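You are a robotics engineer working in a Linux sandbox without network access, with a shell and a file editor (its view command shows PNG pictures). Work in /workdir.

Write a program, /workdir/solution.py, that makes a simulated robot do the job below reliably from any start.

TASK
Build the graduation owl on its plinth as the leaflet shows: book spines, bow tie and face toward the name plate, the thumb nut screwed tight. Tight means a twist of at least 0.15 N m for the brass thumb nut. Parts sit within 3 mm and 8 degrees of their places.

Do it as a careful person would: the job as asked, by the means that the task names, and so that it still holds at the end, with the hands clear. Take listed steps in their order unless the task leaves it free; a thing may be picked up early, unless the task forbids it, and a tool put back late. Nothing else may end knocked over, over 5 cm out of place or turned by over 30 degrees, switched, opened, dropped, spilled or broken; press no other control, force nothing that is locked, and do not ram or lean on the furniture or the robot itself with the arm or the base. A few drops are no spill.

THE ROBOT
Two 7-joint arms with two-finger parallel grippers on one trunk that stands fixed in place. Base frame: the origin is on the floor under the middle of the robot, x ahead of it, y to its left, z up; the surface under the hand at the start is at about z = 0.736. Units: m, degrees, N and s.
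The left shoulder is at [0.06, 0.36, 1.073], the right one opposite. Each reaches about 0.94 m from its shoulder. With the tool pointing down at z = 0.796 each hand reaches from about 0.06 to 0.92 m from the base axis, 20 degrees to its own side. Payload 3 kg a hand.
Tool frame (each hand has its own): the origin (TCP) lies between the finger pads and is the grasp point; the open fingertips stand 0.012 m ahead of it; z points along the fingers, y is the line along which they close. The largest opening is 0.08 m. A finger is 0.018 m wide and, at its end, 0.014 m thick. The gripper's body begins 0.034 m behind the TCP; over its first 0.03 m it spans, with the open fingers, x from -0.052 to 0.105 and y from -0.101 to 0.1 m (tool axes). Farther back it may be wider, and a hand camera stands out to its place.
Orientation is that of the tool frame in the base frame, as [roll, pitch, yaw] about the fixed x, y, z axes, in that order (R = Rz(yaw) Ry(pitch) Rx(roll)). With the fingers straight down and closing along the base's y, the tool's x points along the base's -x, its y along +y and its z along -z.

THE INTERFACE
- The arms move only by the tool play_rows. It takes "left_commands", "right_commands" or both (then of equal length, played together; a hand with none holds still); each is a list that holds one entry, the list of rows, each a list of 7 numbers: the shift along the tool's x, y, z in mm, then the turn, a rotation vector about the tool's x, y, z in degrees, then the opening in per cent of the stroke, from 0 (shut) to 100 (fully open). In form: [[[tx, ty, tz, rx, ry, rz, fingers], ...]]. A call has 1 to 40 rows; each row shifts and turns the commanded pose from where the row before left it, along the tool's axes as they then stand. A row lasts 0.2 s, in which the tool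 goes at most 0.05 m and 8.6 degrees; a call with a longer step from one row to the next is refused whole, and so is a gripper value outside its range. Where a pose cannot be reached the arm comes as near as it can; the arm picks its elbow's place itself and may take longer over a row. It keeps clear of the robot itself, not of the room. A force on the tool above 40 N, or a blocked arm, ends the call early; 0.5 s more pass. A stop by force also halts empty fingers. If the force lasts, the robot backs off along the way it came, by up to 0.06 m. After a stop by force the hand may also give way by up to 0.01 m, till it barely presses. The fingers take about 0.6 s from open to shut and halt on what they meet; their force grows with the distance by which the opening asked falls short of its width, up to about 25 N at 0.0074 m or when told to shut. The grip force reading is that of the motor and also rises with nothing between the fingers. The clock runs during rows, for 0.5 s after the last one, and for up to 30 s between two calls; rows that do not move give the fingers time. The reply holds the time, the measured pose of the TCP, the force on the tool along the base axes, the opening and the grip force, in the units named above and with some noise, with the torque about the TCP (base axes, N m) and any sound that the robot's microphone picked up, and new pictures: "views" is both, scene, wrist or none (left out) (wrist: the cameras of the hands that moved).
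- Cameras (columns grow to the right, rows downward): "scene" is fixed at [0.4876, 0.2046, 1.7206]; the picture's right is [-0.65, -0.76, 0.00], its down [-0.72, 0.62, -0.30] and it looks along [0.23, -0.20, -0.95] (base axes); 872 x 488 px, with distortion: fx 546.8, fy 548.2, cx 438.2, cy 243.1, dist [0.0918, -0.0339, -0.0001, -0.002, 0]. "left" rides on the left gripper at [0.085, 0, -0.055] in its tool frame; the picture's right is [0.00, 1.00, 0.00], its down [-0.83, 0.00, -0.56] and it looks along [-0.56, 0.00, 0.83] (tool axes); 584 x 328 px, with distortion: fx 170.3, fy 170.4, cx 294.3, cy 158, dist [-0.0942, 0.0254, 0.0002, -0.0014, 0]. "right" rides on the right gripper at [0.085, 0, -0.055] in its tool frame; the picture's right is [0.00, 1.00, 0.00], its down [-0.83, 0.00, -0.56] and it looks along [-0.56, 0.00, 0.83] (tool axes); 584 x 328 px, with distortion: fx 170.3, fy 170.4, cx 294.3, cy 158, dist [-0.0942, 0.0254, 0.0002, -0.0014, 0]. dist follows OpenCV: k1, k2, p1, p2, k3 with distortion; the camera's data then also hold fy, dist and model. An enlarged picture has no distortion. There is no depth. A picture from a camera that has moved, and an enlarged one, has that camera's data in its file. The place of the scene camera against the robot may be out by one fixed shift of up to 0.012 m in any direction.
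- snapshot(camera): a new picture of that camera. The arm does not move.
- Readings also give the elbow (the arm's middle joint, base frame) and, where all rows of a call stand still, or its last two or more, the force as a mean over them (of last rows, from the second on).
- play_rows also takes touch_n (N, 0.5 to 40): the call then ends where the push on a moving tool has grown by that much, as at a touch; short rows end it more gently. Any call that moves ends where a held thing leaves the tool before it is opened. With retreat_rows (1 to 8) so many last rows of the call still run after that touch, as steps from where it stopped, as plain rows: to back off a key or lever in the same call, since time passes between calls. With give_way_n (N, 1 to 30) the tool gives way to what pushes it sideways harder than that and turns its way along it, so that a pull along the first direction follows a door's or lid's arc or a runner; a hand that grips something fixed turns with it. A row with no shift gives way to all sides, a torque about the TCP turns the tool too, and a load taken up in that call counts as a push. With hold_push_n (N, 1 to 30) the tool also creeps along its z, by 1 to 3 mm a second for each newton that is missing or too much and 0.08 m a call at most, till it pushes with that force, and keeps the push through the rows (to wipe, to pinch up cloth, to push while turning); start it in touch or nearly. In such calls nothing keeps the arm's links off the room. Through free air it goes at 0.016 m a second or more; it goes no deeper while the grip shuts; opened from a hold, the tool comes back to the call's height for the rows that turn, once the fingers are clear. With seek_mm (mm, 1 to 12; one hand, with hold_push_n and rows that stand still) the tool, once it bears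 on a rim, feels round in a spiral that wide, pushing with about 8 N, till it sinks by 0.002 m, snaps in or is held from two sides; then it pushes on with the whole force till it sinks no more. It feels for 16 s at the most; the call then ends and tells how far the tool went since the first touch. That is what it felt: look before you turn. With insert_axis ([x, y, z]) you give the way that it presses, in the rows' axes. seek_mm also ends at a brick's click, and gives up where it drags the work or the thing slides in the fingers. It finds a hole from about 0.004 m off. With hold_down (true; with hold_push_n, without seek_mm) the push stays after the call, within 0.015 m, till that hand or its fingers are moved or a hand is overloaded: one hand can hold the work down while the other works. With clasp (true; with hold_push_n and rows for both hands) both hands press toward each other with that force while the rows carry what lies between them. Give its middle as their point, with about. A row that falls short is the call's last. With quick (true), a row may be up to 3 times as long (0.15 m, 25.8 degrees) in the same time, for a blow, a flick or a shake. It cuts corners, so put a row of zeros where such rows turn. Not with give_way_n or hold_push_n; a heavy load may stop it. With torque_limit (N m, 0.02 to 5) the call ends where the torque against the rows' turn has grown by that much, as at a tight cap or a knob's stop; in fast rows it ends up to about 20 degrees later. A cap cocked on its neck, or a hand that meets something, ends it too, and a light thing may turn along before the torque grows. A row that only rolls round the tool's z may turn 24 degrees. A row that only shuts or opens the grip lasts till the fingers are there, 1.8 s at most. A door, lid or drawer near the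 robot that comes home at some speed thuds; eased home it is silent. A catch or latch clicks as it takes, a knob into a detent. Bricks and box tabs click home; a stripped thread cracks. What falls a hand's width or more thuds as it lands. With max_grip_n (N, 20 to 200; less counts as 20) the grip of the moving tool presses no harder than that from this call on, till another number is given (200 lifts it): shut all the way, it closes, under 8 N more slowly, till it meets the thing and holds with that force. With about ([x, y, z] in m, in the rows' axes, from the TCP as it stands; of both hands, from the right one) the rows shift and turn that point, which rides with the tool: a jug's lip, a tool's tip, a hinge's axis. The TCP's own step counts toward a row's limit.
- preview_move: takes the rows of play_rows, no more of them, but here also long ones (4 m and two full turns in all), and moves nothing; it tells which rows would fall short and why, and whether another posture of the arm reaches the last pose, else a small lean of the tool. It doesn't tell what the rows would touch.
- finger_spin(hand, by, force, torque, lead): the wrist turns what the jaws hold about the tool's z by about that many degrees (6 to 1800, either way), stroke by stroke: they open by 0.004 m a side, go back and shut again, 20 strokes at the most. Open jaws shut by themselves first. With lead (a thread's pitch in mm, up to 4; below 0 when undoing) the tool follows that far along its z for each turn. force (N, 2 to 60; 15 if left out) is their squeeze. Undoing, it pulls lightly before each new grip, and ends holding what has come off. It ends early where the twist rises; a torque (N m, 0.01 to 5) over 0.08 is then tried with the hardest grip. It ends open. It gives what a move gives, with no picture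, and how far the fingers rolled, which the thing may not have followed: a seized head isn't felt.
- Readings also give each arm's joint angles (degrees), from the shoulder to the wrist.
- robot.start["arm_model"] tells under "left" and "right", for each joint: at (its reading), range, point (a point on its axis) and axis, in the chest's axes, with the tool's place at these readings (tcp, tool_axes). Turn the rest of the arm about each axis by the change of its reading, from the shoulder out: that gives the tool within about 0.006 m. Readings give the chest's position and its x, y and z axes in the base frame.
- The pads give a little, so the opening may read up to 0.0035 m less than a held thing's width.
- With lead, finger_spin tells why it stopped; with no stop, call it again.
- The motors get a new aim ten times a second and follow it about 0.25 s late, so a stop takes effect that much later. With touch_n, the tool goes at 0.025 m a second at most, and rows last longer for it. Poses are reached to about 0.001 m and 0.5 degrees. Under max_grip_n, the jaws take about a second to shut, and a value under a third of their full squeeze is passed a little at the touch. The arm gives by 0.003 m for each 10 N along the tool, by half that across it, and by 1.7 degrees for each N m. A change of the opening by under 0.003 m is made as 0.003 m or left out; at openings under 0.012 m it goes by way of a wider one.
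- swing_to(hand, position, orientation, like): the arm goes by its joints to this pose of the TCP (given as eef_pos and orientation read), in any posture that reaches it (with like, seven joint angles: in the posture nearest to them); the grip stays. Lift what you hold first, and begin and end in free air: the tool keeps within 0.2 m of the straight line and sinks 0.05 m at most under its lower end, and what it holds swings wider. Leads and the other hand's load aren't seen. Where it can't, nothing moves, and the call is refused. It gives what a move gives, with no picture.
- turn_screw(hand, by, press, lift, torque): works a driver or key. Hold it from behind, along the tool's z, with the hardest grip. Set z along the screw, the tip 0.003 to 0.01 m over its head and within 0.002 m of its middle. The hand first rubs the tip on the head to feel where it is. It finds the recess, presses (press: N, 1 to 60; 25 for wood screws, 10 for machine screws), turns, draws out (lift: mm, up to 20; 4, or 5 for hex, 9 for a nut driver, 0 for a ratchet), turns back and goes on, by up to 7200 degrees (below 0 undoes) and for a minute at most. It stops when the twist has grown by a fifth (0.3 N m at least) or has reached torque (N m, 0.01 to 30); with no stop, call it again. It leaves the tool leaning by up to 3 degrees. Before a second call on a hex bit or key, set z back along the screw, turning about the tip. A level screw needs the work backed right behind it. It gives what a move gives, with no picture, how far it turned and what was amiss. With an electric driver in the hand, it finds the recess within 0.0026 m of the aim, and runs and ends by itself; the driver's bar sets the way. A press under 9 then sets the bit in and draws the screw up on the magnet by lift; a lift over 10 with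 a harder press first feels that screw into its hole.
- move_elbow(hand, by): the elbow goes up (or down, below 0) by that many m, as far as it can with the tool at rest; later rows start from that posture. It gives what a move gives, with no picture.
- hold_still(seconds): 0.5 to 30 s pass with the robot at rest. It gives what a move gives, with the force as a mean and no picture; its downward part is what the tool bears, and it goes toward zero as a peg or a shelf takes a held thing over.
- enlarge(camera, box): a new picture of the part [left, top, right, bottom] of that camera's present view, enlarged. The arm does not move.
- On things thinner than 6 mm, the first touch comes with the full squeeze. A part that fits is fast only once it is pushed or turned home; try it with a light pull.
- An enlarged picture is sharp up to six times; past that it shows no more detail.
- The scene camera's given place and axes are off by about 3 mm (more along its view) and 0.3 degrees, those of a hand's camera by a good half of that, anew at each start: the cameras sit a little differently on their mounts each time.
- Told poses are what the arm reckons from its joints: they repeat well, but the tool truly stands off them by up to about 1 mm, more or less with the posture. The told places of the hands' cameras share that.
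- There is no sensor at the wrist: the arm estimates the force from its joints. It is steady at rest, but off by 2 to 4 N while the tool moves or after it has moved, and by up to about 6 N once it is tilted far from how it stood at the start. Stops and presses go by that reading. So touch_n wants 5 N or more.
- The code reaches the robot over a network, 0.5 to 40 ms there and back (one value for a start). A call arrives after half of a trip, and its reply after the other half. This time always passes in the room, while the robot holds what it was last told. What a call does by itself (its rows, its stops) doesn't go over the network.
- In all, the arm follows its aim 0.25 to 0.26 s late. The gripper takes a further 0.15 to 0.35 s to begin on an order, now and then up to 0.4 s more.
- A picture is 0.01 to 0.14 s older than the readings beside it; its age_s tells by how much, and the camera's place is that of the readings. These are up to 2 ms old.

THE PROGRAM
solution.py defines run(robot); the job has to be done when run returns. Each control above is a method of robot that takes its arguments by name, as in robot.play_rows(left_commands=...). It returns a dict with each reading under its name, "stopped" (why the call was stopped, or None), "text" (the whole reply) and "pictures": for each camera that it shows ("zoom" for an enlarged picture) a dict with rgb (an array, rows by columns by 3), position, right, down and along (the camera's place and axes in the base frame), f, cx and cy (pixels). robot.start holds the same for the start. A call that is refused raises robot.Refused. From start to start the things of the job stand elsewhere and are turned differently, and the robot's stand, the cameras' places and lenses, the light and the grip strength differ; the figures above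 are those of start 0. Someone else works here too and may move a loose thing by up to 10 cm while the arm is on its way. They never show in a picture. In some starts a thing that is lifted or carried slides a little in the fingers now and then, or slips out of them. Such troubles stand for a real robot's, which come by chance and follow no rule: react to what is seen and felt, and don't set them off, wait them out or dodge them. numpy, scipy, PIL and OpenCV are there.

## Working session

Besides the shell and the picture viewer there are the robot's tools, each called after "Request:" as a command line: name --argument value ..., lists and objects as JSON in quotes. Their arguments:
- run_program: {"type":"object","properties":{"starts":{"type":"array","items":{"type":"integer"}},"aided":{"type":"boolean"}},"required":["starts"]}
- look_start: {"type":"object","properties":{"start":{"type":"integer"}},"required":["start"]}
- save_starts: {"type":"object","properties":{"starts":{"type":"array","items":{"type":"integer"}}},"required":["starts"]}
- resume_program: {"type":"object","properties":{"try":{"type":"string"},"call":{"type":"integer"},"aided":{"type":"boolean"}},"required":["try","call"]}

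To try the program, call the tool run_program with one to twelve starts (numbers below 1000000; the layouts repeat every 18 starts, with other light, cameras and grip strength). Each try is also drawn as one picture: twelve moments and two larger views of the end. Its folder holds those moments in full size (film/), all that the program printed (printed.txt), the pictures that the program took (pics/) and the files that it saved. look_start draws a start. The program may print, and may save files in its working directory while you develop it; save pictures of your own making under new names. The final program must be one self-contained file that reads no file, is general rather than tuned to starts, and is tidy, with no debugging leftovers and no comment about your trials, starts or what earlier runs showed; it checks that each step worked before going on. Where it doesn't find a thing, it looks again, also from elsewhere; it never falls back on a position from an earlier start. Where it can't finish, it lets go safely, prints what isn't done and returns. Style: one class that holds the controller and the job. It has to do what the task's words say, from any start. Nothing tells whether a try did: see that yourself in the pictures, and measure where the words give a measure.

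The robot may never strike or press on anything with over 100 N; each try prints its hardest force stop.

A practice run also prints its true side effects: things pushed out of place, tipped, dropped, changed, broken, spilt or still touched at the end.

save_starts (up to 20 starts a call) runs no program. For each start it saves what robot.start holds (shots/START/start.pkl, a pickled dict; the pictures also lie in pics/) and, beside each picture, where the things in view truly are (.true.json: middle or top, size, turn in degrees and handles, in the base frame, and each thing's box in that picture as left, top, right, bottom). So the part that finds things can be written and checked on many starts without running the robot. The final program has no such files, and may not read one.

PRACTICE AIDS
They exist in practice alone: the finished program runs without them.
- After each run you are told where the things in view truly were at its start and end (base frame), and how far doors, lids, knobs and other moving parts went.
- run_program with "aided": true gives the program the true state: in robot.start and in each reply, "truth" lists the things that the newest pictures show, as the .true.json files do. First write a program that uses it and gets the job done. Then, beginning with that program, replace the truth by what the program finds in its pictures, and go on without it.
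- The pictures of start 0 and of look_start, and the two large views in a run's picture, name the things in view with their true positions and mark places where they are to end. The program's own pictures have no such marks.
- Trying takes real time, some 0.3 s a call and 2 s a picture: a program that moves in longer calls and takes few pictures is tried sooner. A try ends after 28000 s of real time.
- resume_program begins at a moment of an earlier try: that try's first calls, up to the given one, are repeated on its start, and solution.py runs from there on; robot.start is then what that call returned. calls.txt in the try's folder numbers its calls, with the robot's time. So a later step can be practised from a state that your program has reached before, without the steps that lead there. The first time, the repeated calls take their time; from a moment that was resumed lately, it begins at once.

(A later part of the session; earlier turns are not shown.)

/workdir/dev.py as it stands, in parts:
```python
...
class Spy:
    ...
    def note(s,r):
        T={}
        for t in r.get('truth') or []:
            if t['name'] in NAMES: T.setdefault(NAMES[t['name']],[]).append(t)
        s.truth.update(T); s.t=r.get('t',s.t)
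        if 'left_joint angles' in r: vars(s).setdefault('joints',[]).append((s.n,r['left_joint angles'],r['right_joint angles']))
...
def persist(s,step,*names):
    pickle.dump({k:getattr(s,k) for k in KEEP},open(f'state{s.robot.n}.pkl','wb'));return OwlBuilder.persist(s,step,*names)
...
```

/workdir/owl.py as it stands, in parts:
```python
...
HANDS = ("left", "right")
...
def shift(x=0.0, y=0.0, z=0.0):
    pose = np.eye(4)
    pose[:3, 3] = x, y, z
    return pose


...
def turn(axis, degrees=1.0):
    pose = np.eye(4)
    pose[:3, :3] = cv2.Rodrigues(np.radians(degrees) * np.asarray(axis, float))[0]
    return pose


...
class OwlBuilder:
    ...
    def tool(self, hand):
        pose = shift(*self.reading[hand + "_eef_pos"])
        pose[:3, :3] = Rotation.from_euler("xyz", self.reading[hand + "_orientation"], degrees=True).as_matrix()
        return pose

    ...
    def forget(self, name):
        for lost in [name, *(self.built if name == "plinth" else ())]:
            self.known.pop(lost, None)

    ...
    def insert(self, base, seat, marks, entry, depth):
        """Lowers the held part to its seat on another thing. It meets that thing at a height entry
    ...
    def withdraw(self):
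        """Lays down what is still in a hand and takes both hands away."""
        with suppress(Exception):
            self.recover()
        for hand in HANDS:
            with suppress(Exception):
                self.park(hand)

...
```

```bash
cd /workdir; ls runs/080_start6045/*.pkl; grep -n "ADD nut\|ADD tassel\|FAILED\|RAISED" runs/080_start6045/log.txt | cut -c1-260; grep -n "collar" runs/080_start6042/log.txt | cut -c1-170 | head -30
s=$(ls -t runs/080_start6045/state*.pkl | sed 's/.*state//;s/.pkl//' | sort -n | tail -1); echo $s
cat > solution.py <<E
import sys; sys.path.insert(0,'/workdir')
import dev
from dev import *
def job(d):
    for h in HANDS: d.arms[h].aim=d.tool(h);d.arms[h].jaws=80
    d.note('plinth',shift(.756,.026,d.known['plinth'][2,3])@turn(Z,-90));d.forget('nut')
    d.persist(d.add,'nut');d.withdraw();print(list(d.built))
def run(robot): dev.run(robot,job,'/workdir/runs/080_start6045/state$s.pkl')
E
```

```text
runs/080_start6045/cases.pkl
runs/080_start6045/state0.pkl
runs/080_start6045/state111.pkl
runs/080_start6045/state157.pkl
runs/080_start6045/state184.pkl
runs/080_start6045/state200.pkl
runs/080_start6045/state232.pkl
runs/080_start6045/state277.pkl
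runs/080_start6045/state307.pkl
runs/080_start6045/state334.pkl
runs/080_start6045/state372.pkl
runs/080_start6045/state474.pkl
runs/080_start6045/state55.pkl
runs/080_start6045/state84.pkl
224: 372  591 ADD tassel
254: 474  736 ADD nut
274: 520  818    follow FAILED left (756.6,26.5,945.4 y-150.3 t179.4) aim (757.0,26.9,941.4 y-150.3 t179.5) [27.0, 49.8, -2.3, 61.6, 1.8, 68.0, 54.5] [-1.7, -1.3, 6.6]
276: 521  820   follow FAILED left (756.7,29.0,948.7 y-150.3 t179.6) aim (756.2,28.2,953.4 y-150.3 t179.5) [27.0, 49.9, -2.5, 60.7, 1.7, 69.4, 54.5] [-1.0, 0.3, 0.1]
277: 521  820   RAISED RuntimeError('the left hand did not get there (out of reach)') ['mount:2032', 'screw_on:1886', 'hover:1834', 'travel:1330', 'reach:1242']
285: 572  868 ADD nut
1:   0    0 SURVEY red book green book blue book body wing second wing collar head mortarboard tassel nut
148: 323  454 plan collar -> cost=7.03 hand=left grip=grip(z[-0.3  0.6 -0.7] x[-0.3  0.6  0.7] at[ 1.  -1.8 17.7]) goal=(904.9,143.5,749.7 y-129.0 t0.0) last=True 0s
173: 341  494 ADD collar
174: 341  494  plan collar -> cost=inf 0s
175: 341  494  CLEAR_WAY .. collar ..
176: 341  494   plan collar -> cost=3.52 hand=left grip=grip(z[-0.3  0.6 -0.7] x[-0.3  0.6  0.7] at[ 1.  -1.8 17.7]) goal=(620.0,350.0,863.7 y90.0 t0.0) last=True 0s
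177: 341  494   plan collar -> cost=6.49 hand=left grip=grip(z[-0.3  0.5 -0.8] x[-0.4  0.7  0.6] at[ 0.8 -1.5 17.8]) goal=(620.0,350.0,863.7 y90.0 t0.0) last=True 0s
178: 341  494   plan collar -> cost=inf 0s
189: 361  526  plan collar -> cost=6.49 hand=left grip=grip(z[-0.3  0.5 -0.8] x[-0.4  0.7  0.6] at[ 0.8 -1.5 17.8]) goal=(620.0,350.0,863.7 y90.0 t0.0) last=True 0s
190: 364  534  measure collar #75 q1.55 (906.0,144.6,748.9 y-128.4 t0.0) moved [ 1.1  1.1 -0.9 -0.   0.   0.6] err[0.2 1.2 -1.1 y-0 T0]
191: 367  538  measure collar #76 q1.51 (905.9,144.8,748.6 y-128.4 t0.1) moved [-0.   0.1 -0.3  0.   0.  -0. ] err[0.2 1.4 -1.4 y-0 T0]
193: 373  546  plan collar -> cost=3.76 hand=left grip=grip(z[-0.3  0.5 -0.8] x[-0.4  0.7  0.6] at[ 1.1 -1.8 17.6]) goal=(620.0,350.0,863.7 y90.0 t0.0) last=True 0s
196: 374  552   RAISED RuntimeError('the collar has slipped out of the hand') ['mount:2034', 'insert:1864', 'sight:1661', 'travel:1330', 'reach:1241', 'follow:1235']
198: 375  554 SURVEY collar
199: 416  574  identify 1s z0.7497 wall0.78 doubt ['collar'] missing [] #78 q1.11
201: 421  589  examine collar #79 q0.98 (737.1,231.6,749.7 y-164.6 t0.0) err[0.1 0.7 -0.3 y179 T180]
202: 421  589 ADD collar
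203: 421  589  plan collar -> cost=17.50 hand=left grip=grip(z[-0.  0. -1.] x[ 0.2 -1.  -0. ] at[ 0.  -0.  14.5]) goal=(620.0,350.0,863.7 y90.0 t0.0) last=True 1s
204: 424  597  measure collar #80 q1.50 (736.9,231.9,748.8 y-164.4 t0.0) moved [-0.2  0.3 -0.9  0.   0.   0.2] err[-0.1 1.0 -1.2 y180 T180]
205: 427  601  measure collar #81 q1.46 (737.0,231.9,749.0 y-164.4 t0.1) moved [ 0.1  0.1  0.2  0.   0.  -0. ] err[0.0 1.0 -0.9 y180 T180]
206: 427  601  plan collar -> cost=17.50 hand=left grip=grip(z[-0.  0. -1.] x[ 0.5 -0.9 -0. ] at[ 0.  -0.  14.5]) goal=(620.0,350.0,863.7 y90.0 t0.0) last=True 1s
207: 430  604  measure collar #82 q1.47 (737.1,231.8,748.9 y-164.5 t0.0) moved [ 0.1 -0.1 -0.8 -0.  -0.  -0. ] err[0.1 0.9 -1.1 y180 T180]
208: 433  608  measure collar #83 q1.44 (737.1,231.6,748.5 y-164.4 t0.1) moved [ 0.  -0.2 -0.4 -0.1 -0.   0.1] err[0.1 0.8 -1.5 y180 T180]
209: 433  608  plan collar -> cost=17.53 hand=left grip=grip(z[-0.  0. -1.] x[ 0.2 -1.  -0. ] at[ 0.  -0.  14.4]) goal=(620.0,350.0,863.7 y90.0 t0.0) last=True 1s
210: 436  611  measure collar #84 q1.45 (736.9,231.6,748.7 y-164.4 t0.0) moved [-0.3 -0.  -1.   0.   0.   0. ] err[-0.1 0.8 -1.3 y180 T180]
211: 439  615  measure collar #85 q1.46 (736.9,231.7,748.9 y-164.4 t0.1) moved [ 0.   0.1  0.2  0.   0.  -0. ] err[-0.1 0.8 -1.0 y180 T180]
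212: 439  615  plan collar -> cost=17.62 hand=left grip=grip(z[ 0.  0. -1.] x[-0. -1. -0.] at[-0.  -0.  14.5]) goal=(620.0,350.0,863.7 y90.0 t0.0) last=True 1s
213: 442  618  measure collar #86 q1.49 (737.3,232.1,749.0 y-164.3 t0.0) moved [ 0.4  0.4 -0.7  0.  -0.   0.1] err[0.3 1.3 -1.0 y180 T180]
214: 445  622  measure collar #87 q1.40 (737.1,232.2,749.6 y-164.3 t0.2) moved [-0.2  0.1  0.6  0.1  0.  -0.1] err[0.1 1.3 -0.3 y180 T180]
215: 445  622  plan collar -> cost=18.17 hand=left grip=grip(z[ 0.  0. -1.] x[-0.2 -1.  -0. ] at[-0.  -0.  14.5]) goal=(762.9,359.4,749.7 y-150.0 t0.0) last=False 1s
474
```

Request:
resume_program --try "079_start6045" --call 429 --aided true

```text
start 6045: the program ran to its end; ended at 1466 s after 248 calls; force stops 0; side effects: none; picture: runs/081_start6045/film.png
truly, at the start (base frame, m): owl plinth middle [0.753, 0.027, 0.832], turned -147.0 degrees; red wooden book middle [0.645, 0.177, 0.742], turned -172.0 degrees; green wooden book middle [0.639, 0.282, 0.742], turned -122.0 degrees; blue wooden book middle [0.818, 0.184, 0.742], turned 12.0 degrees; owl body middle [0.752, 0.274, 0.76], turned 25.0 degrees; owl wing middle [0.601, -0.109, 0.757], turned -25.0 degrees; owl wing middle [0.625, -0.23, 0.757], turned -178.0 degrees; bow tie collar middle [0.616, 0.074, 0.74], turned -124.0 degrees; owl head middle [0.93, 0.254, 0.754], turned -130.0 degrees; mortarboard middle [0.838, -0.24, 0.742], turned -97.0 degrees; gold tassel middle [0.778, -0.122, 0.77], turned -91.0 degrees; brass thumb nut middle [0.873, -0.118, 0.742], turned 107.0 degrees; crayon box middle [0.636, -0.365, 0.747], turned -89.0 degrees; wing stand middle [0.743, -0.121, 0.763], turned -91.0 degrees; raisin box middle [0.642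, -0.46, 0.747], turned -86.0 degrees; sticker box middle [0.649, -0.554, 0.747], turned -83.0 degrees
truly, at the end (base frame, m): owl plinth middle [0.755, 0.116, 0.832], turned -125.0 degrees; red wooden book middle [0.755, 0.116, 0.756], turned -125.0 degrees; green wooden book middle [0.756, 0.116, 0.772], turned -125.0 degrees; blue wooden book middle [0.755, 0.116, 0.788], turned -125.0 degrees; owl body middle [0.755, 0.116, 0.822], turned -125.0 degrees; owl wing middle [0.77, 0.136, 0.827], turned 55.0 degrees; owl wing middle [0.741, 0.095, 0.827], turned -125.0 degrees; bow tie collar middle [0.748, 0.12, 0.854], turned -125.0 degrees; owl head middle [0.752, 0.118, 0.88], turned -126.0 degrees; mortarboard middle [0.755, 0.116, 0.908], turned -125.0 degrees; gold tassel middle [0.739, 0.103, 0.906], turned -139.0 degrees; brass thumb nut middle [0.755, 0.116, 0.929], turned 148.0 degrees; crayon box middle [0.636, -0.365, 0.747], turned -89.0 degrees; raisin box middle [0.642, -0.46, 0.747], turned -86.0 degrees; sticker box middle [0.649, -0.554, 0.747], turned -83.0 degrees
['red book', 'green book', 'blue book', 'body', 'wing', 'second wing', 'collar', 'head', 'mortarboard', 'tassel', 'nut']
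```

```bash
cd /workdir; cp owl.py solution.py; cp owl.py tmp/final_082.py; md5sum solution.py; grep -v "openings" runs/081_start6045/log.txt | cut -c1-200 | head -70; tail -1 runs/080_start6045/log.txt; tail -1 runs/080_start6042/log.txt; tail -1 runs/081_start6045/log.txt; uptime; pgrep -fa python | head
```

```text
ef24a76cdcc372e7ade34c7b2e79273a  solution.py
   0  709 ADD nut
   0  709  SURVEY nut
  41  729   identify 1s z0.7342 wall0.56 doubt [] missing [] #1 q1.17
  41  729      leaf plin[-0.4 0.0 0.6 y0 T0] stan[0.0 -0.3 0.2 y-0 T0] red [-1.0 0.0 0.1 y0 T0] gree[-1.0 -1.0 0.1 y0 T0] blue[0.0 0.0 0.1 y0 T0] body[-1.1 -0.0 0.1 y-0 T0] head[-0.2 -1.0 0.1 y-1 T0] 
  41  729  plan nut -> cost=inf 0s
  41  729  CLEAR_WAY .. nut ..
  41  729   plan nut -> cost=inf 0s
  41  729  plan nut -> cost=3.25 hand=right grip=grip(z[ 0.7  0.2 -0.7] x[0.7 0.2 0.7] at[-2.  -0.5 17.7]) goal=(866.0,-40.1,734.2 y1.1 t0.0) last=True 0s
  41  729  plan nut -> cost=3.25 hand=right grip=grip(z[ 0.7  0.2 -0.7] x[0.7 0.2 0.7] at[-2.  -0.5 17.7]) goal=(866.0,-40.1,734.2 y1.1 t0.0) last=True 0s
  41  729  plan plinth -> cost=45.78 hand=left grip=grip(z[ 0.  0. -1.] x[-1.  0. -0.] at[ -0.   0. 201.]) goal=(737.5,127.5,734.2 y-90.0 t0.0) last=True 2s
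  41  729  plan plinth -> cost=45.78 hand=left grip=grip(z[ 0.  0. -1.] x[-1.  0. -0.] at[ -0.   0. 201.]) goal=(660.0,247.5,734.2 y-90.0 t0.0) last=True 2s
  41  729  plan plinth -> cost=45.78 hand=left grip=grip(z[ 0.  0. -1.] x[-1.  0. -0.] at[ -0.   0. 201.]) goal=(667.5,87.5,734.2 y-90.0 t0.0) last=True 2s
  41  729  plan plinth -> cost=45.78 hand=left grip=grip(z[ 0.  0. -1.] x[-1.  0. -0.] at[ -0.   0. 201.]) goal=(660.0,247.5,734.2 y-135.0 t0.0) last=True 2s
  41  729  plan plinth -> cost=45.78 hand=left grip=grip(z[ 0.  0. -1.] x[-1.  0. -0.] at[ -0.   0. 201.]) goal=(737.5,127.5,734.2 y-135.0 t0.0) last=True 3s
  41  729  plan plinth -> cost=45.78 hand=left grip=grip(z[ 0.  0. -1.] x[-1.  0. -0.] at[ -0.   0. 201.]) goal=(660.0,247.5,734.2 y-45.0 t0.0) last=True 2s
  41  729  plan plinth -> cost=45.78 hand=left grip=grip(z[ 0.  0. -1.] x[-1.  0. -0.] at[ -0.   0. 201.]) goal=(737.5,127.5,734.2 y-45.0 t0.0) last=True 3s
  41  729  plan plinth -> cost=45.78 hand=left grip=grip(z[ 0.  0. -1.] x[-1.  0. -0.] at[ -0.   0. 201.]) goal=(660.0,247.5,734.2 y0.0 t0.0) last=True 3s
  41  729  plan plinth -> cost=45.78 hand=left grip=grip(z[ 0.  0. -1.] x[-1.  0. -0.] at[ -0.   0. 201.]) goal=(667.5,87.5,734.2 y-135.0 t0.0) last=True 3s
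  41  729  plan plinth -> cost=45.78 hand=left grip=grip(z[ 0.  0. -1.] x[-0. -1. -0.] at[ -0.  -0. 201.]) goal=(660.0,247.5,734.2 y180.0 t0.0) last=True 2s
  41  729  SHIFT_TO plinth ..
  41  729   plan plinth -> cost=45.78 hand=left grip=grip(z[ 0.  0. -1.] x[-1.  0. -0.] at[ -0.   0. 201.]) goal=(737.5,127.5,734.2 y-90.0 t0.0) last=True 2s
  45  767   measure plinth #2 q1.40 (756.7,27.2,733.9 y-89.8 t0.0) moved [ 0.7  1.2 -0.1 -0.  -0.   0.2] err[0.2 1.3 0.4 y0 T0]
  47  770   measure plinth #3 q1.36 (756.4,27.1,734.6 y-89.9 t0.1) moved [-0.2 -0.1  0.7 -0.1  0.  -0.1] err[0.0 1.4 1.1 y0 T0]
  52  776   grasp True #4 q1.32 moved [-0.7 -0.2 -0.2  0.1 -0.4  0. ] (756.9,27.8,753.7 y-89.9 t0.4) err[-0.4 1.5 0.2 y0 T0] op4.9
  52  776   plan plinth -> cost=0.00 hand=left grip=grip(z[-0.  0. -1.] x[-1.  0.  0.] at[  1.2  -0.2 200.7]) goal=(737.5,127.5,734.2 y-90.0 t0.0) last=True 0s
  52  776   PUT_DOWN (737.5,127.5,734.2 y-90.0 t0.0)
  54  780    grasp True #5 q1.29 moved [ 0.3  0.1  0.2 -0.   0.1  0.1] (737.3,127.6,748.6 y-90.1 t0.1) err[-0.3 0.5 0.1 y-0 T0] op4.9
  56  782    lower 0 -> 0.43 3s
  58  785  BRING_IN_REACH done [146, 17, 17, 17, 17, 17, 17, 17, 17, 24, 17]
  58  785  plan nut -> cost=15.34 hand=right grip=grip(z[ 0.7 -0.  -0.7] x[ 0.7 -0.   0.7] at[-2.   0.  17.7]) goal=(660.0,-2.5,734.2 y0.0 t0.0) last=False 1s
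  62  797  measure nut #6 q1.70 (866.0,-40.0,735.0 y0.7 t0.1) moved [ 0.   0.1  0.8  0.   0.1 -0.4] err[1.0 0.0 0.5 y-2 T0]
  64  800  measure nut #7 q1.66 (866.0,-40.0,735.3 y0.0 t0.4) moved [-0.  -0.   0.3  0.   0.3 -0.7] err[1.1 0.0 0.8 y-3 T0]
  70  808  grasp False #8 q1.45 moved [-0.1 -0.  -0.8  0.1 -2.6  0.3] (865.4,-39.1,754.4 y-0.1 t2.6) err[-0.2 -0.1 0.8 y-4 T0] op23.2
  70  808  plan nut -> cost=13.67 hand=right grip=grip(z[ 0.7 -0.  -0.7] x[0.7 0.  0.7] at[-2.  -0.5 17.4]) goal=(660.0,-2.5,734.2 y0.0 t0.0) last=False 0s
  70  808  PUT_DOWN (660.0,-2.5,734.2 y0.0 t0.0)
  72  815   grasp True #9 q1.18 moved [-0.1  0.1  0.3  0.2 -0.2  0.2] (660.1,-2.9,747.6 y-0.1 t0.4) err[0.1 0.1 0.0 y-4 T3] op23.2
  74  818   lower 0 -> 0.66 1s
  76  820  plan nut -> cost=0.00 hand=left grip=grip(z[ 0.  0. -1.] x[-1.  0. -0.] at[-0.   0.  14.5]) goal=(737.5,127.5,922.2 y-90.0 t0.0) last=True 0s
  80  832  measure nut #10 q1.81 (658.7,-2.7,735.7 y-8.6 t0.1) moved [-1.3 -0.2  1.5  0.   0.  -8.6] err[-1.3 0.3 1.1 y2 T0]
  82  834  measure nut #11 q1.76 (658.7,-2.6,735.7 y-2.1 t0.1) moved [-0.   0.1 -0.   0.1  0.1  6.5] err[-1.3 0.4 1.1 y-6 T0]
  88  843  grasp True #12 q1.81 moved [-0.1 -0.4 -1.  -0.2 -0.3 -0. ] (658.8,-2.6,754.9 y-2.1 t0.3) err[-1.2 0.3 1.3 y-6 T0] op22.8
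  88  843  plan nut -> cost=0.00 hand=left grip=grip(z[-0. -0. -1.] x[-1.  0.  0.] at[-0.1 -0.  14. ]) goal=(737.5,127.5,922.2 y-90.0 t0.0) last=True 0s
  88  843  MOUNT (737.5,127.5,922.2 y-90.0 t0.0)
  90  850   !! move_elbow ['left hand out of reach, approached as far as the arm can: row 1'] [5.7, 43.1, 25.6, 74.4, -19.3, 66.9, -57.5]
  96  854   measure plinth #13 q1.27 (738.1,128.6,734.1 y-89.9 t0.1) moved [ 0.6  1.1 -0.1  0.1 -0.   0.1] err[-0.4 1.4 0.6 y0 T0]
  97  854   grasp True #14 q1.63 moved [0.1 0.1 0.3 0.2 0.3 0.1] (685.3,157.2,951.1 y-89.8 t0.5) err[0.3 1.2 0.5 y-6 T0] op22.8
  99  858   grasp True #15 q1.54 moved [-0.   0.1 -0.2  0.1 -0.1  0.1] (737.5,128.6,940.4 y-89.9 t0.2) err[-0.5 1.6 0.9 y-6 T0] op22.8
 101  860   lower 6 -> 6.68 3s
 101  860   TIGHTEN left
 102  925    !! finger_spin ['fingers rolled: 381.0', 'strokes: 9'] [2.3, 41.6, 23.7, 79.6, -18.3, 63.0, -100.5]
 104  925    follow_owl left -> 11.52 3s col0 hea0 mor0 tas-13 nut84 h102 T-17 err[0.6 1.3 0.6 y1 T0] (743.2,117.1,942.5 y50.3 t179.1)
 106 1004    !! finger_spin ['fingers rolled: 399.0', 'strokes: 10'] [20.4, 39.2, -1.0, 81.0, 0.5, 59.5, 32.6]
 108 1004    follow_owl left -> 0.64 3s col0 hea0 mor0 tas-13 nut48 h101 T-14 err[-1.7 -0.3 0.6 y-0 T0] (744.1,116.4,937.4 y-166.7 t179.6)
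 110 1075    !! finger_spin ['fingers rolled: 450.0', 'strokes: 10'] [14.7, 39.9, 6.7, 79.9, -5.0, 60.4, -9.4]
 112 1075    follow_owl left -> 1.46 3s col0 hea0 mor0 tas-13 nut-54 h100 T-14 err[-0.9 0.8 0.6 y0 T0] (745.2,114.4,938.2 y148.3 t179.9)
 114 1129    !! finger_spin ['fingers rolled: 450.0', 'strokes: 7'] [3.6, 41.9, 21.7, 79.7, -16.3, 61.3, -92.5]
 116 1129    follow_owl left -> 0.12 3s col0 hea0 mor0 tas-13 nut-129 h99 T-14 err[0.3 1.0 0.6 y0 T0] (745.4,114.3,936.2 y59.4 t179.9)
 118 1197    !! finger_spin ['fingers rolled: 289.0', 'strokes: 9'] [5.6, 41.3, 19.3, 79.7, -15.0, 61.4, -81.9]
 120 1197    follow_owl left -> 0.67 3s col0 hea0 mor0 tas-13 nut-56 h98 T-14 err[-0.3 1.1 0.6 y-0 T0] (744.7,114.0,938.4 y70.5 t179.4)
 122 1229    !! finger_spin ['fingers rolled: 164.0', 'strokes: 4', 'stopped: the twist at the wrist rose to the torque asked for'] [13.5, 40.1, 8.2, 79.7, -5.9, 60.6, -21.4]
 124 1229    follow_owl left -> 1.77 3s col-1 hea-1 mor-1 tas-14 nut129 h97 T-15 err[-1.1 0.6 0.6 y-0 T0] (746.3,114.9,938.3 y136.0 t179.8)
 126 1244    !! finger_spin ['fingers rolled: 2.0', 'strokes: 2', 'stopped: the twist at the wrist rose to the torque asked for'] [12.5, 39.8, 9.4, 80.4, -6.8, 60.4, -28.0]
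 128 1244    follow_owl left -> 0.09 3s col-1 hea-1 mor-1 tas-14 nut122 h97 T-15 err[-1.2 0.7 0.6 y0 T0] (744.3,116.6,938.3 y128.9 t179.9)
 132 1253    follow_owl left -> 0.42 3s col-1 hea-1 mor-1 tas-14 nut122 h97 T-13 err[0.4 1.4 0.6 y-0 T0] (731.1,95.1,971.5 y59.4 t179.9)
 135 1270    !! finger_spin ['fingers rolled: -150.0', 'strokes: 2'] [23.2, 39.7, -4.8, 79.9, 3.8, 60.4, 47.9]
 139 1275    follow_owl left -> 3.73 3s col0 hea0 mor1 tas-13 nut-92 h98 T-13 err[-0.2 -1.7 0.6 y0 T0] (733.8,93.9,971.1 y-119.7 t179.7)
 150 1323    !! finger_spin ['fingers rolled: 129.0', 'strokes: 4', 'stopped: the twist at the wrist rose to the torque asked for'] [23.7, 40.4, -5.5, 79.2, 3.9, 60.6, 59.2]
 152 1323    follow_owl left -> 0.16 2s col0 hea0 mor1 tas-15 nut133 h97 T-15 err[-0.7 -1.1 0.6 y0 T0] (747.9,115.0,937.4 y-138.4 t179.9)
 154 1338    !! finger_spin ['fingers rolled: 1.0', 'strokes: 2', 'stopped: the twist at the wrist rose to the torque asked for'] [23.6, 40.3, -5.3, 79.2, 3.8, 60.6, 58.3]
 156 1338    follow_owl left -> 0.10 3s col0 hea0 mor1 tas-15 nut122 h97 T-16 err[-0.7 -1.1 0.6 y0 T0] (747.7,114.6,938.1 y-139.4 t179.8)
 759 1553 END real 2243 built 11
 735 1369 END real 1833 built 11
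 248 1466 END real 1448 built 11
 09:12:10 up 1 day, 11:33,  0 users,  load average: 0.06, 0.08, 0.07
```

```bash
cd /workdir; md5sum solution.py owl.py tmp/final_082.py; grep -n "^import\|^from\|open(" solution.py
```

```text
ef24a76cdcc372e7ade34c7b2e79273a  solution.py
ef24a76cdcc372e7ade34c7b2e79273a  owl.py
ef24a76cdcc372e7ade34c7b2e79273a  tmp/final_082.py
8:import itertools
9:from collections import Counter
10:from contextlib import suppress
11:from functools import lru_cache
12:from types import SimpleNamespace as Record
14:import cv2
15:import numpy as np
16:from numpy.linalg import inv, norm
17:from scipy import ndimage
18:from scipy.spatial import ConvexHull
19:from scipy.spatial.transform import Rotation
```

Request:
run_program --starts '[6030,6031,6032,6033,6034,6035,6060,6061,6062,6063]'

```text
start 6030: the program ran to its end; ended at 1487 s after 721 calls; force stops 0; side effects: none; picture: runs/082_start6030/film.png
truly, at the start (base frame, m): owl plinth middle [0.622, 0.128, 0.829], turned -21.0 degrees; red wooden book middle [0.65, 0.334, 0.739], turned -7.0 degrees; green wooden book middle [0.62, 0.43, 0.739], turned 68.0 degrees; blue wooden book middle [0.794, 0.216, 0.739], turned 156.0 degrees; owl body middle [0.749, 0.319, 0.757], turned 13.0 degrees; owl wing middle [0.836, -0.153, 0.754], turned 24.0 degrees; owl wing middle [0.809, -0.086, 0.754], turned -113.0 degrees; bow tie collar middle [0.615, -0.148, 0.737], turned -14.0 degrees; owl head middle [0.813, 0.086, 0.751], turned -18.0 degrees; mortarboard middle [0.845, -0.052, 0.739], turned -77.0 degrees; gold tassel middle [0.661, -0.033, 0.767], turned -113.0 degrees; brass thumb nut middle [0.734, 0.11, 0.738], turned -4.0 degrees; crayon box middle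 [0.578, -0.231, 0.744], turned -97.0 degrees; wing stand middle [0.629, -0.019, 0.76], turned -113.0 degrees; raisin box middle [0.571, -0.326, 0.744], turned -94.0 degrees; sticker box middle [0.564, -0.421, 0.744], turned -91.0 degrees
truly, at the end (base frame, m): owl plinth middle [0.676, 0.244, 0.829], turned -44.0 degrees; red wooden book middle [0.676, 0.244, 0.753], turned -44.0 degrees; green wooden book middle [0.676, 0.244, 0.769], turned -44.0 degrees; blue wooden book middle [0.676, 0.244, 0.785], turned -45.0 degrees; owl body middle [0.676, 0.245, 0.819], turned -44.0 degrees; owl wing middle [0.694, 0.227, 0.824], turned -45.0 degrees; owl wing middle [0.658, 0.262, 0.824], turned 136.0 degrees; bow tie collar middle [0.67, 0.239, 0.85], turned -46.0 degrees; owl head middle [0.673, 0.242, 0.876], turned -45.0 degrees; mortarboard middle [0.676, 0.244, 0.904], turned -137.0 degrees; gold tassel middle [0.685, 0.225, 0.902], turned -68.0 degrees; brass thumb nut middle [0.676, 0.244, 0.926], turned 72.0 degrees; sticker box middle [0.564, -0.421, 0.744], turned -91.0 degrees; raisin box middle [0.571, -0.326, 0.744], turned -94.0 degrees; crayon box middle [0.578, -0.231, 0.744], turned -97.0 degrees
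Trouble: the green book is not where it was.
The owl is built and its nut is tight.

start 6031: the program ran to its end; ended at 1661 s after 822 calls; force stops 0; side effects: none; picture: runs/082_start6031/film.png
truly, at the start (base frame, m): owl plinth middle [0.763, -0.004, 0.841], turned -94.0 degrees; red wooden book middle [0.643, 0.145, 0.751], turned -93.0 degrees; green wooden book middle [0.63, 0.04, 0.751], turned -137.0 degrees; blue wooden book middle [0.732, 0.127, 0.751], turned 101.0 degrees; owl body middle [0.822, 0.158, 0.769], turned -12.0 degrees; owl wing middle [0.845, -0.07, 0.766], turned 77.0 degrees; owl wing middle [0.689, 0.209, 0.766], turned 39.0 degrees; bow tie collar middle [0.629, -0.238, 0.749], turned -156.0 degrees; owl head middle [0.847, 0.25, 0.763], turned 83.0 degrees; mortarboard middle [0.811, -0.125, 0.751], turned -105.0 degrees; gold tassel middle [0.652, -0.115, 0.779], turned -122.0 degrees; brass thumb nut middle [0.841, 0.081, 0.75], turned -54.0 degrees; crayon box middle [0.569, -0.372, 0.756], turned -97.0 degrees; wing stand middle [0.622, -0.096, 0.772], turned -122.0 degrees; raisin box middle [0.562, -0.467, 0.756], turned -94.0 degrees; folded yellow t-shirt middle [0.832, -0.482, 0.778], turned -93.0 degrees
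truly, at the end (base frame, m): owl plinth middle [0.731, -0.035, 0.841], turned -26.0 degrees; red wooden book middle [0.731, -0.035, 0.765], turned -27.0 degrees; green wooden book middle [0.731, -0.035, 0.781], turned -26.0 degrees; blue wooden book middle [0.731, -0.035, 0.797], turned -26.0 degrees; owl body middle [0.731, -0.035, 0.831], turned -25.0 degrees; owl wing middle [0.754, -0.045, 0.836], turned -25.0 degrees; owl wing middle [0.708, -0.025, 0.836], turned 155.0 degrees; bow tie collar middle [0.728, -0.041, 0.863], turned -27.0 degrees; owl head middle [0.73, -0.037, 0.889], turned -27.0 degrees; mortarboard middle [0.731, -0.035, 0.917], turned 153.0 degrees; gold tassel middle [0.746, -0.049, 0.915], turned -45.0 degrees; brass thumb nut middle [0.731, -0.035, 0.938], turned -147.0 degrees; crayon box middle [0.569, -0.372, 0.756], turned -97.0 degrees; raisin box middle [0.562, -0.467, 0.756], turned -94.0 degrees; sticker box middle [0.556, -0.561, 0.756], turned -91.0 degrees
Trouble: the red book has slipped out of the hand.
Trouble: the body has slipped out of the hand.
The owl is built and its nut is tight.

start 6032: the program ran to its end; ended at 1339 s after 639 calls; force stops 0; side effects: none; picture: runs/082_start6032/film.png
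truly, at the start (base frame, m): owl plinth middle [0.776, 0.243, 0.841], turned 93.0 degrees; red wooden book middle [0.66, 0.286, 0.751], turned 133.0 degrees; green wooden book middle [0.883, 0.474, 0.751], turned 125.0 degrees; blue wooden book middle [0.64, 0.146, 0.751], turned 166.0 degrees; owl body middle [0.645, 0.415, 0.769], turned -173.0 degrees; owl wing middle [0.634, -0.069, 0.766], turned 151.0 degrees; owl wing middle [0.856, 0.266, 0.766], turned 139.0 degrees; bow tie collar middle [0.772, 0.11, 0.749], turned -43.0 degrees; owl head middle [0.743, 0.417, 0.763], turned 99.0 degrees; mortarboard middle [0.797, -0.052, 0.751], turned 114.0 degrees; gold tassel middle [0.675, 0.045, 0.779], turned -80.0 degrees; brass thumb nut middle [0.841, 0.114, 0.75], turned 67.0 degrees; crayon box middle [0.63, -0.215, 0.756], turned -87.0 degrees; wing stand middle [0.64, 0.04, 0.772], turned -80.0 degrees; raisin box middle [0.641, -0.309, 0.756], turned -84.0 degrees; sticker box middle [0.651, -0.404, 0.756], turned -81.0 degrees
truly, at the end (base frame, m): owl plinth middle [0.611, 0.163, 0.841], turned -101.0 degrees; red wooden book middle [0.611, 0.163, 0.765], turned -101.0 degrees; green wooden book middle [0.611, 0.163, 0.781], turned -101.0 degrees; blue wooden book middle [0.611, 0.163, 0.797], turned -101.0 degrees; owl body middle [0.611, 0.163, 0.83], turned -100.0 degrees; owl wing middle [0.606, 0.139, 0.836], turned -100.0 degrees; owl wing middle [0.616, 0.188, 0.836], turned 80.0 degrees; bow tie collar middle [0.604, 0.165, 0.862], turned -104.0 degrees; owl head middle [0.608, 0.164, 0.888], turned -105.0 degrees; mortarboard middle [0.611, 0.163, 0.916], turned 165.0 degrees; gold tassel middle [0.601, 0.145, 0.914], turned -121.0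 degrees; brass thumb nut middle [0.611, 0.163, 0.938], turned 90.0 degrees; raisin box middle [0.641, -0.309, 0.756], turned -84.0 degrees; sticker box middle [0.651, -0.404, 0.756], turned -81.0 degrees; crayon box middle [0.63, -0.215, 0.756], turned -87.0 degrees
The owl is built and its nut is tight.

start 6033: the program ran to its end; ended at 1437 s after 675 calls; force stops 0; side effects: none; picture: runs/082_start6033/film.png
truly, at the start (base frame, m): owl plinth middle [0.798, 0.076, 0.835], turned -137.0 degrees; red wooden book middle [0.566, 0.146, 0.744], turned 162.0 degrees; green wooden book middle [0.612, 0.325, 0.744], turned 8.0 degrees; blue wooden book middle [0.688, 0.214, 0.744], turned -164.0 degrees; owl body middle [0.813, 0.243, 0.762], turned 137.0 degrees; owl wing middle [0.558, -0.056, 0.744], turned -78.0 degrees; owl wing middle [0.533, -0.157, 0.76], turned 30.0 degrees; bow tie collar middle [0.577, 0.027, 0.742], turned -171.0 degrees; owl head middle [0.672, 0.117, 0.756], turned -174.0 degrees; mortarboard middle [0.777, -0.091, 0.744], turned -20.0 degrees; gold tassel middle [0.688, -0.086, 0.772], turned -78.0 degrees; brass thumb nut middle [0.555, -0.11, 0.744], turned -78.0 degrees; wing stand middle [0.654, -0.093, 0.765], turned -78.0 degrees; crayon box middle [0.584, -0.342, 0.749], turned -90.0 degrees; raisin box middle [0.588, -0.436, 0.749], turned -87.0 degrees; folded yellow t-shirt middle [0.858, -0.421, 0.771], turned -86.0 degrees
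truly, at the end (base frame, m): owl plinth middle [0.761, 0.051, 0.835], turned 161.0 degrees; red wooden book middle [0.761, 0.052, 0.758], turned 162.0 degrees; green wooden book middle [0.761, 0.052, 0.774], turned 161.0 degrees; blue wooden book middle [0.761, 0.052, 0.79], turned 161.0 degrees; owl body middle [0.761, 0.051, 0.824], turned 162.0 degrees; owl wing middle [0.785, 0.044, 0.83], turned -18.0 degrees; owl wing middle [0.738, 0.059, 0.83], turned 162.0 degrees; bow tie collar middle [0.763, 0.058, 0.856], turned 161.0 degrees; owl head middle [0.762, 0.054, 0.882], turned 161.0 degrees; mortarboard middle [0.761, 0.051, 0.91], turned 161.0 degrees; gold tassel middle [0.744, 0.063, 0.908], turned 145.0 degrees; brass thumb nut middle [0.761, 0.051, 0.931], turned -169.0 degrees; crayon box middle [0.584, -0.342, 0.749], turned -90.0 degrees; raisin box middle [0.588, -0.436, 0.749], turned -87.0 degrees; sticker box middle [0.592, -0.531, 0.749], turned -84.0 degrees
The owl is built and its nut is tight.

start 6034: the program ran to its end; ended at 1703 s after 931 calls; force stops 0; side effects: none; picture: runs/082_start6034/film.png
truly, at the start (base frame, m): owl plinth middle [0.764, 0.04, 0.837], turned -80.0 degrees; red wooden book middle [0.605, 0.215, 0.746], turned -107.0 degrees; green wooden book middle [0.7, 0.327, 0.746], turned 124.0 degrees; blue wooden book middle [0.722, 0.203, 0.746], turned -75.0 degrees; owl body middle [0.818, 0.236, 0.764], turned -149.0 degrees; owl wing middle [0.572, 0.023, 0.761], turned 84.0 degrees; owl wing middle [0.664, 0.111, 0.761], turned 168.0 degrees; bow tie collar middle [0.86, -0.059, 0.744], turned -166.0 degrees; owl head middle [0.817, 0.15, 0.758], turned 2.0 degrees; mortarboard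 middle [0.807, -0.171, 0.746], turned -42.0 degrees; gold tassel middle [0.698, -0.13, 0.774], turned -106.0 degrees; brass thumb nut middle [0.851, 0.045, 0.746], turned 151.0 degrees; wing stand middle [0.665, -0.119, 0.767], turned -106.0 degrees; crayon box middle [0.62, -0.343, 0.751], turned -89.0 degrees; raisin box middle [0.627, -0.438, 0.751], turned -86.0 degrees; folded yellow t-shirt middle [0.896, -0.416, 0.773], turned -85.0 degrees
truly, at the end (base frame, m): owl plinth middle [0.738, 0.264, 0.837], turned -98.0 degrees; red wooden book middle [0.738, 0.264, 0.76], turned -97.0 degrees; green wooden book middle [0.738, 0.265, 0.776], turned -98.0 degrees; blue wooden book middle [0.738, 0.264, 0.792], turned -97.0 degrees; owl body middle [0.738, 0.265, 0.826], turned -98.0 degrees; owl wing middle [0.742, 0.289, 0.832], turned 82.0 degrees; owl wing middle [0.735, 0.24, 0.832], turned -98.0 degrees; bow tie collar middle [0.73, 0.266, 0.858], turned -99.0 degrees; owl head middle [0.735, 0.265, 0.884], turned -99.0 degrees; mortarboard middle [0.738, 0.264, 0.912], turned -99.0 degrees; gold tassel middle [0.729, 0.245, 0.91], turned -114.0 degrees; brass thumb nut middle [0.738, 0.264, 0.933], turned -166.0 degrees; crayon box middle [0.62, -0.343, 0.751], turned -89.0 degrees; raisin box middle [0.627, -0.438, 0.751], turned -86.0 degrees; sticker box middle [0.634, -0.533, 0.751], turned -83.0 degrees
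Trouble: the collar has slipped out of the hand.
Trouble: the mortarboard has slipped out of the hand.
Trouble: the mortarboard is not where it was.
Trouble: the nut has slipped out of the hand.
The owl is built and its nut is tight.

start 6035: the program ran to its end; ended at 1231 s after 618 calls; force stops 0; side effects: none; picture: runs/082_start6035/film.png
truly, at the start (base frame, m): owl plinth middle [0.829, 0.19, 0.834], turned 121.0 degrees; red wooden book middle [0.621, 0.284, 0.744], turned 83.0 degrees; green wooden book middle [0.885, 0.49, 0.744], turned 16.0 degrees; blue wooden book middle [0.743, 0.407, 0.744], turned 140.0 degrees; owl body middle [0.618, 0.509, 0.762], turned -3.0 degrees; owl wing middle [0.561, -0.127, 0.759], turned 67.0 degrees; owl wing middle [0.618, 0.339, 0.759], turned 51.0 degrees; bow tie collar middle [0.744, -0.093, 0.742], turned 45.0 degrees; owl head middle [0.859, 0.024, 0.756], turned -175.0 degrees; mortarboard middle [0.595, 0.173, 0.744], turned -135.0 degrees; gold tassel middle [0.667, 0.054, 0.772], turned -69.0 degrees; brass thumb nut middle [0.682, -0.076, 0.743], turned 174.0 degrees; wing stand middle [0.634, 0.042, 0.765], turned -69.0 degrees; crayon box middle [0.6, -0.199, 0.749], turned -91.0 degrees; raisin box middle [0.603, -0.294, 0.749], turned -88.0 degrees
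truly, at the end (base frame, m): owl plinth middle [0.769, 0.238, 0.834], turned 24.0 degrees; red wooden book middle [0.77, 0.238, 0.758], turned 24.0 degrees; green wooden book middle [0.77, 0.238, 0.774], turned 24.0 degrees; blue wooden book middle [0.77, 0.238, 0.79], turned 24.0 degrees; owl body middle [0.769, 0.237, 0.824], turned 25.0 degrees; owl wing middle [0.747, 0.227, 0.829], turned -155.0 degrees; owl wing middle [0.792, 0.248, 0.829], turned 25.0 degrees; bow tie collar middle [0.772, 0.231, 0.856], turned 23.0 degrees; owl head middle [0.77, 0.235, 0.882], turned 20.0 degrees; mortarboard middle [0.769, 0.238, 0.91], turned -160.0 degrees; gold tassel middle [0.791, 0.238, 0.908], turned 2.0 degrees; brass thumb nut middle [0.769, 0.238, 0.931], turned 62.0 degrees; sticker box middle [0.607, -0.389, 0.749], turned -85.0 degrees; raisin box middle [0.603, -0.294, 0.749], turned -88.0 degrees; crayon box middle [0.6, -0.199, 0.749], turned -91.0 degrees
The owl is built and its nut is tight.

start 6060: the program ran to its end; ended at 1238 s after 632 calls; force stops 0; side effects: none; picture: runs/082_start6060/film.png
truly, at the start (base frame, m): owl plinth middle [0.7, 0.295, 0.83], turned -151.0 degrees; red wooden book middle [0.802, 0.497, 0.74], turned 100.0 degrees; green wooden book middle [0.662, 0.513, 0.74], turned -171.0 degrees; blue wooden book middle [0.683, 0.412, 0.74], turned 141.0 degrees; owl body middle [0.578, 0.423, 0.758], turned 81.0 degrees; owl wing middle [0.607, 0.057, 0.755], turned -92.0 degrees; owl wing middle [0.762, 0.01, 0.755], turned -85.0 degrees; bow tie collar middle [0.9, 0.148, 0.738], turned -128.0 degrees; owl head middle [0.883, 0.238, 0.752], turned 5.0 degrees; mortarboard middle [0.689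, 0.004, 0.74], turned -47.0 degrees; gold tassel middle [0.797, 0.172, 0.768], turned -81.0 degrees; brass thumb nut middle [0.67, 0.098, 0.739], turned -90.0 degrees; crayon box middle [0.66, -0.159, 0.745], turned -86.0 degrees; raisin box middle [0.671, -0.253, 0.745], turned -83.0 degrees; sticker box middle [0.682, -0.347, 0.745], turned -80.0 degrees; gift tray middle [0.897, -0.226, 0.747], turned -83.0 degrees
truly, at the end (base frame, m): owl plinth middle [0.651, 0.371, 0.83], turned -55.0 degrees; red wooden book middle [0.651, 0.371, 0.754], turned -55.0 degrees; green wooden book middle [0.651, 0.371, 0.77], turned -55.0 degrees; blue wooden book middle [0.651, 0.371, 0.786], turned -55.0 degrees; owl body middle [0.651, 0.371, 0.82], turned -55.0 degrees; owl wing middle [0.665, 0.35, 0.825], turned -56.0 degrees; owl wing middle [0.637, 0.391, 0.825], turned 125.0 degrees; bow tie collar middle [0.645, 0.367, 0.852], turned -55.0 degrees; owl head middle [0.648, 0.369, 0.878], turned -58.0 degrees; mortarboard middle [0.651, 0.371, 0.906], turned -148.0 degrees; gold tassel middle [0.657, 0.352, 0.904], turned -72.0 degrees; brass thumb nut middle [0.651, 0.371, 0.927], turned 22.0 degrees; sticker box middle [0.682, -0.347, 0.745], turned -80.0 degrees; raisin box middle [0.671, -0.253, 0.745], turned -83.0 degrees; crayon box middle [0.66, -0.159, 0.745], turned -86.0 degrees
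Trouble: the left forearm has no room.
The owl is built and its nut is tight.

start 6061: the program ran to its end; ended at 1404 s after 667 calls; force stops 0; side effects: none; picture: runs/082_start6061/film.png
truly, at the start (base frame, m): owl plinth middle [0.751, 0.084, 0.845], turned -13.0 degrees; red wooden book middle [0.689, 0.24, 0.754], turned -160.0 degrees; green wooden book middle [0.901, 0.39, 0.754], turned 120.0 degrees; blue wooden book middle [0.622, 0.387, 0.754], turned 32.0 degrees; owl body middle [0.723, 0.338, 0.772], turned 166.0 degrees; owl wing middle [0.861, -0.146, 0.77], turned -51.0 degrees; owl wing middle [0.804, -0.069, 0.77], turned -129.0 degrees; bow tie collar middle [0.623, 0.105, 0.752], turned -75.0 degrees; owl head middle [0.816, 0.201, 0.766], turned 154.0 degrees; mortarboard middle [0.726, -0.147, 0.754], turned 30.0 degrees; gold tassel middle [0.753, -0.033, 0.782], turned -93.0 degrees; brass thumb nut middle [0.854, 0.066, 0.754], turned 101.0 degrees; crayon box middle [0.602, -0.254, 0.759], turned -94.0 degrees; raisin box middle [0.601, -0.349, 0.759], turned -91.0 degrees; wing stand middle [0.718, -0.03, 0.775], turned -93.0 degrees; sticker box middle [0.599, -0.444, 0.759], turned -88.0 degrees
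truly, at the end (base frame, m): owl plinth middle [0.65, 0.318, 0.845], turned 91.0 degrees; red wooden book middle [0.649, 0.318, 0.768], turned 91.0 degrees; green wooden book middle [0.649, 0.319, 0.784], turned 92.0 degrees; blue wooden book middle [0.65, 0.319, 0.8], turned 91.0 degrees; owl body middle [0.65, 0.318, 0.834], turned 91.0 degrees; owl wing middle [0.649, 0.343, 0.84], turned 91.0 degrees; owl wing middle [0.651, 0.294, 0.84], turned -88.0 degrees; bow tie collar middle [0.657, 0.319, 0.866], turned 91.0 degrees; owl head middle [0.653, 0.318, 0.892], turned 90.0 degrees; mortarboard middle [0.65, 0.318, 0.92], turned 90.0 degrees; gold tassel middle [0.655, 0.338, 0.918], turned 75.0 degrees; brass thumb nut middle [0.65, 0.318, 0.942], turned 4.0 degrees; raisin box middle [0.601, -0.349, 0.759], turned -91.0 degrees; sticker box middle [0.599, -0.444, 0.759], turned -88.0 degrees; crayon box middle [0.602, -0.254, 0.759], turned -94.0 degrees
The owl is built and its nut is tight.

start 6062: the program ran to its end; ended at 1216 s after 604 calls; force stops 0; side effects: none; picture: runs/082_start6062/film.png
truly, at the start (base frame, m): owl plinth middle [0.722, 0.256, 0.835], turned 31.0 degrees; red wooden book middle [0.588, 0.158, 0.744], turned 143.0 degrees; green wooden book middle [0.656, 0.395, 0.744], turned 99.0 degrees; blue wooden book middle [0.866, 0.066, 0.744], turned -123.0 degrees; owl body middle [0.879, 0.385, 0.762], turned 76.0 degrees; owl wing middle [0.805, -0.113, 0.76], turned -170.0 degrees; owl wing middle [0.613, 0.304, 0.76], turned -7.0 degrees; bow tie collar middle [0.601, 0.023, 0.742], turned -147.0 degrees; owl head middle [0.775, 0.407, 0.756], turned -38.0 degrees; mortarboard middle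 [0.634, -0.141, 0.744], turned -107.0 degrees; gold tassel middle [0.766, 0.053, 0.772], turned -79.0 degrees; brass thumb nut middle [0.681, 0.16, 0.744], turned -173.0 degrees; crayon box middle [0.603, -0.272, 0.749], turned -92.0 degrees; raisin box middle [0.604, -0.367, 0.749], turned -89.0 degrees; wing stand middle [0.731, 0.047, 0.765], turned -79.0 degrees
truly, at the end (base frame, m): owl plinth middle [0.794, 0.278, 0.835], turned -11.0 degrees; red wooden book middle [0.794, 0.279, 0.758], turned -11.0 degrees; green wooden book middle [0.795, 0.278, 0.774], turned -12.0 degrees; blue wooden book middle [0.794, 0.278, 0.79], turned -12.0 degrees; owl body middle [0.794, 0.278, 0.824], turned -8.0 degrees; owl wing middle [0.819, 0.275, 0.83], turned -8.0 degrees; owl wing middle [0.77, 0.282, 0.83], turned 172.0 degrees; bow tie collar middle [0.793, 0.271, 0.856], turned -12.0 degrees; owl head middle [0.794, 0.276, 0.882], turned -13.0 degrees; mortarboard middle [0.794, 0.278, 0.91], turned -103.0 degrees; gold tassel middle [0.813, 0.269, 0.908], turned -28.0 degrees; brass thumb nut middle [0.794, 0.278, 0.931], turned -120.0 degrees; raisin box middle [0.604, -0.367, 0.749], turned -89.0 degrees; sticker box middle [0.605, -0.462, 0.749], turned -86.0 degrees; crayon box middle [0.603, -0.272, 0.749], turned -92.0 degrees
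The owl is built and its nut is tight.

start 6063: the program ran to its end; ended at 488 s after 346 calls; force stops 0; side effects: none; picture: runs/082_start6063/film.png
truly, at the start (base frame, m): owl plinth middle [0.753, 0.026, 0.848], turned -147.0 degrees; red wooden book middle [0.645, 0.176, 0.757], turned -172.0 degrees; green wooden book middle [0.639, 0.282, 0.757], turned -122.0 degrees; blue wooden book middle [0.819, 0.184, 0.757], turned 12.0 degrees; owl body middle [0.753, 0.273, 0.775], turned 25.0 degrees; owl wing middle [0.601, -0.109, 0.773], turned -25.0 degrees; owl wing middle [0.625, -0.23, 0.773], turned -178.0 degrees; bow tie collar middle [0.616, 0.074, 0.755], turned -124.0 degrees; owl head middle [0.93, 0.253, 0.769], turned -130.0 degrees; mortarboard middle [0.838, -0.241, 0.757], turned -97.0 degrees; gold tassel middle [0.778, -0.122, 0.785], turned -91.0 degrees; brass thumb nut middle [0.873, -0.119, 0.757], turned 107.0 degrees; crayon box middle [0.636, -0.365, 0.762], turned -89.0 degrees; raisin box middle [0.642, -0.46, 0.762], turned -86.0 degrees; wing stand middle [0.743, -0.121, 0.778], turned -91.0 degrees; sticker box middle [0.649, -0.555, 0.762], turned -83.0 degrees
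truly, at the end (base frame, m): owl plinth middle [0.754, 0.027, 0.848], turned -147.0 degrees; red wooden book middle [0.754, 0.027, 0.771], turned -147.0 degrees; green wooden book middle [0.754, 0.027, 0.787], turned -147.0 degrees; blue wooden book middle [0.754, 0.027, 0.803], turned -148.0 degrees; owl body middle [0.754, 0.027, 0.837], turned -147.0 degrees; owl wing middle [0.601, -0.109, 0.773], turned -25.0 degrees; owl wing middle [0.733, 0.014, 0.843], turned -147.0 degrees; bow tie collar middle [0.616, 0.074, 0.755], turned -124.0 degrees; owl head middle [0.93, 0.253, 0.769], turned -130.0 degrees; mortarboard middle [0.838, -0.241, 0.757], turned -97.0 degrees; gold tassel middle [0.778, -0.122, 0.785], turned -91.0 degrees; brass thumb nut middle [0.873, -0.119, 0.757], turned 107.0 degrees; crayon box middle [0.636, -0.365, 0.762], turned -89.0 degrees; wing stand middle [0.743, -0.121, 0.778], turned -91.0 degrees; raisin box middle [0.642, -0.46, 0.762], turned -86.0 degrees
Trouble: the green book has slipped out of the hand.
Trouble: the body has slipped out of the hand.
Trouble: the right hand did not get there (out of reach).
Trouble: the right hand did not get there (out of reach).
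Trouble: the right hand did not get there (out of reach).
Trouble: the right hand did not get there (out of reach).
Trouble: the right hand did not get there (out of reach).
Trouble: the right hand did not get there (out of reach).
Trouble: the right hand did not get there (out of reach).
Trouble: the right hand did not get there (out of reach).
Trouble: the right hand did not get there (out of reach).
Trouble: the right hand did not get there (out of reach).
Trouble: the right hand did not get there (out of reach).
Trouble: the right hand did not get there (out of reach).
Not done: second wing, collar, head, mortarboard, tassel, nut.
```

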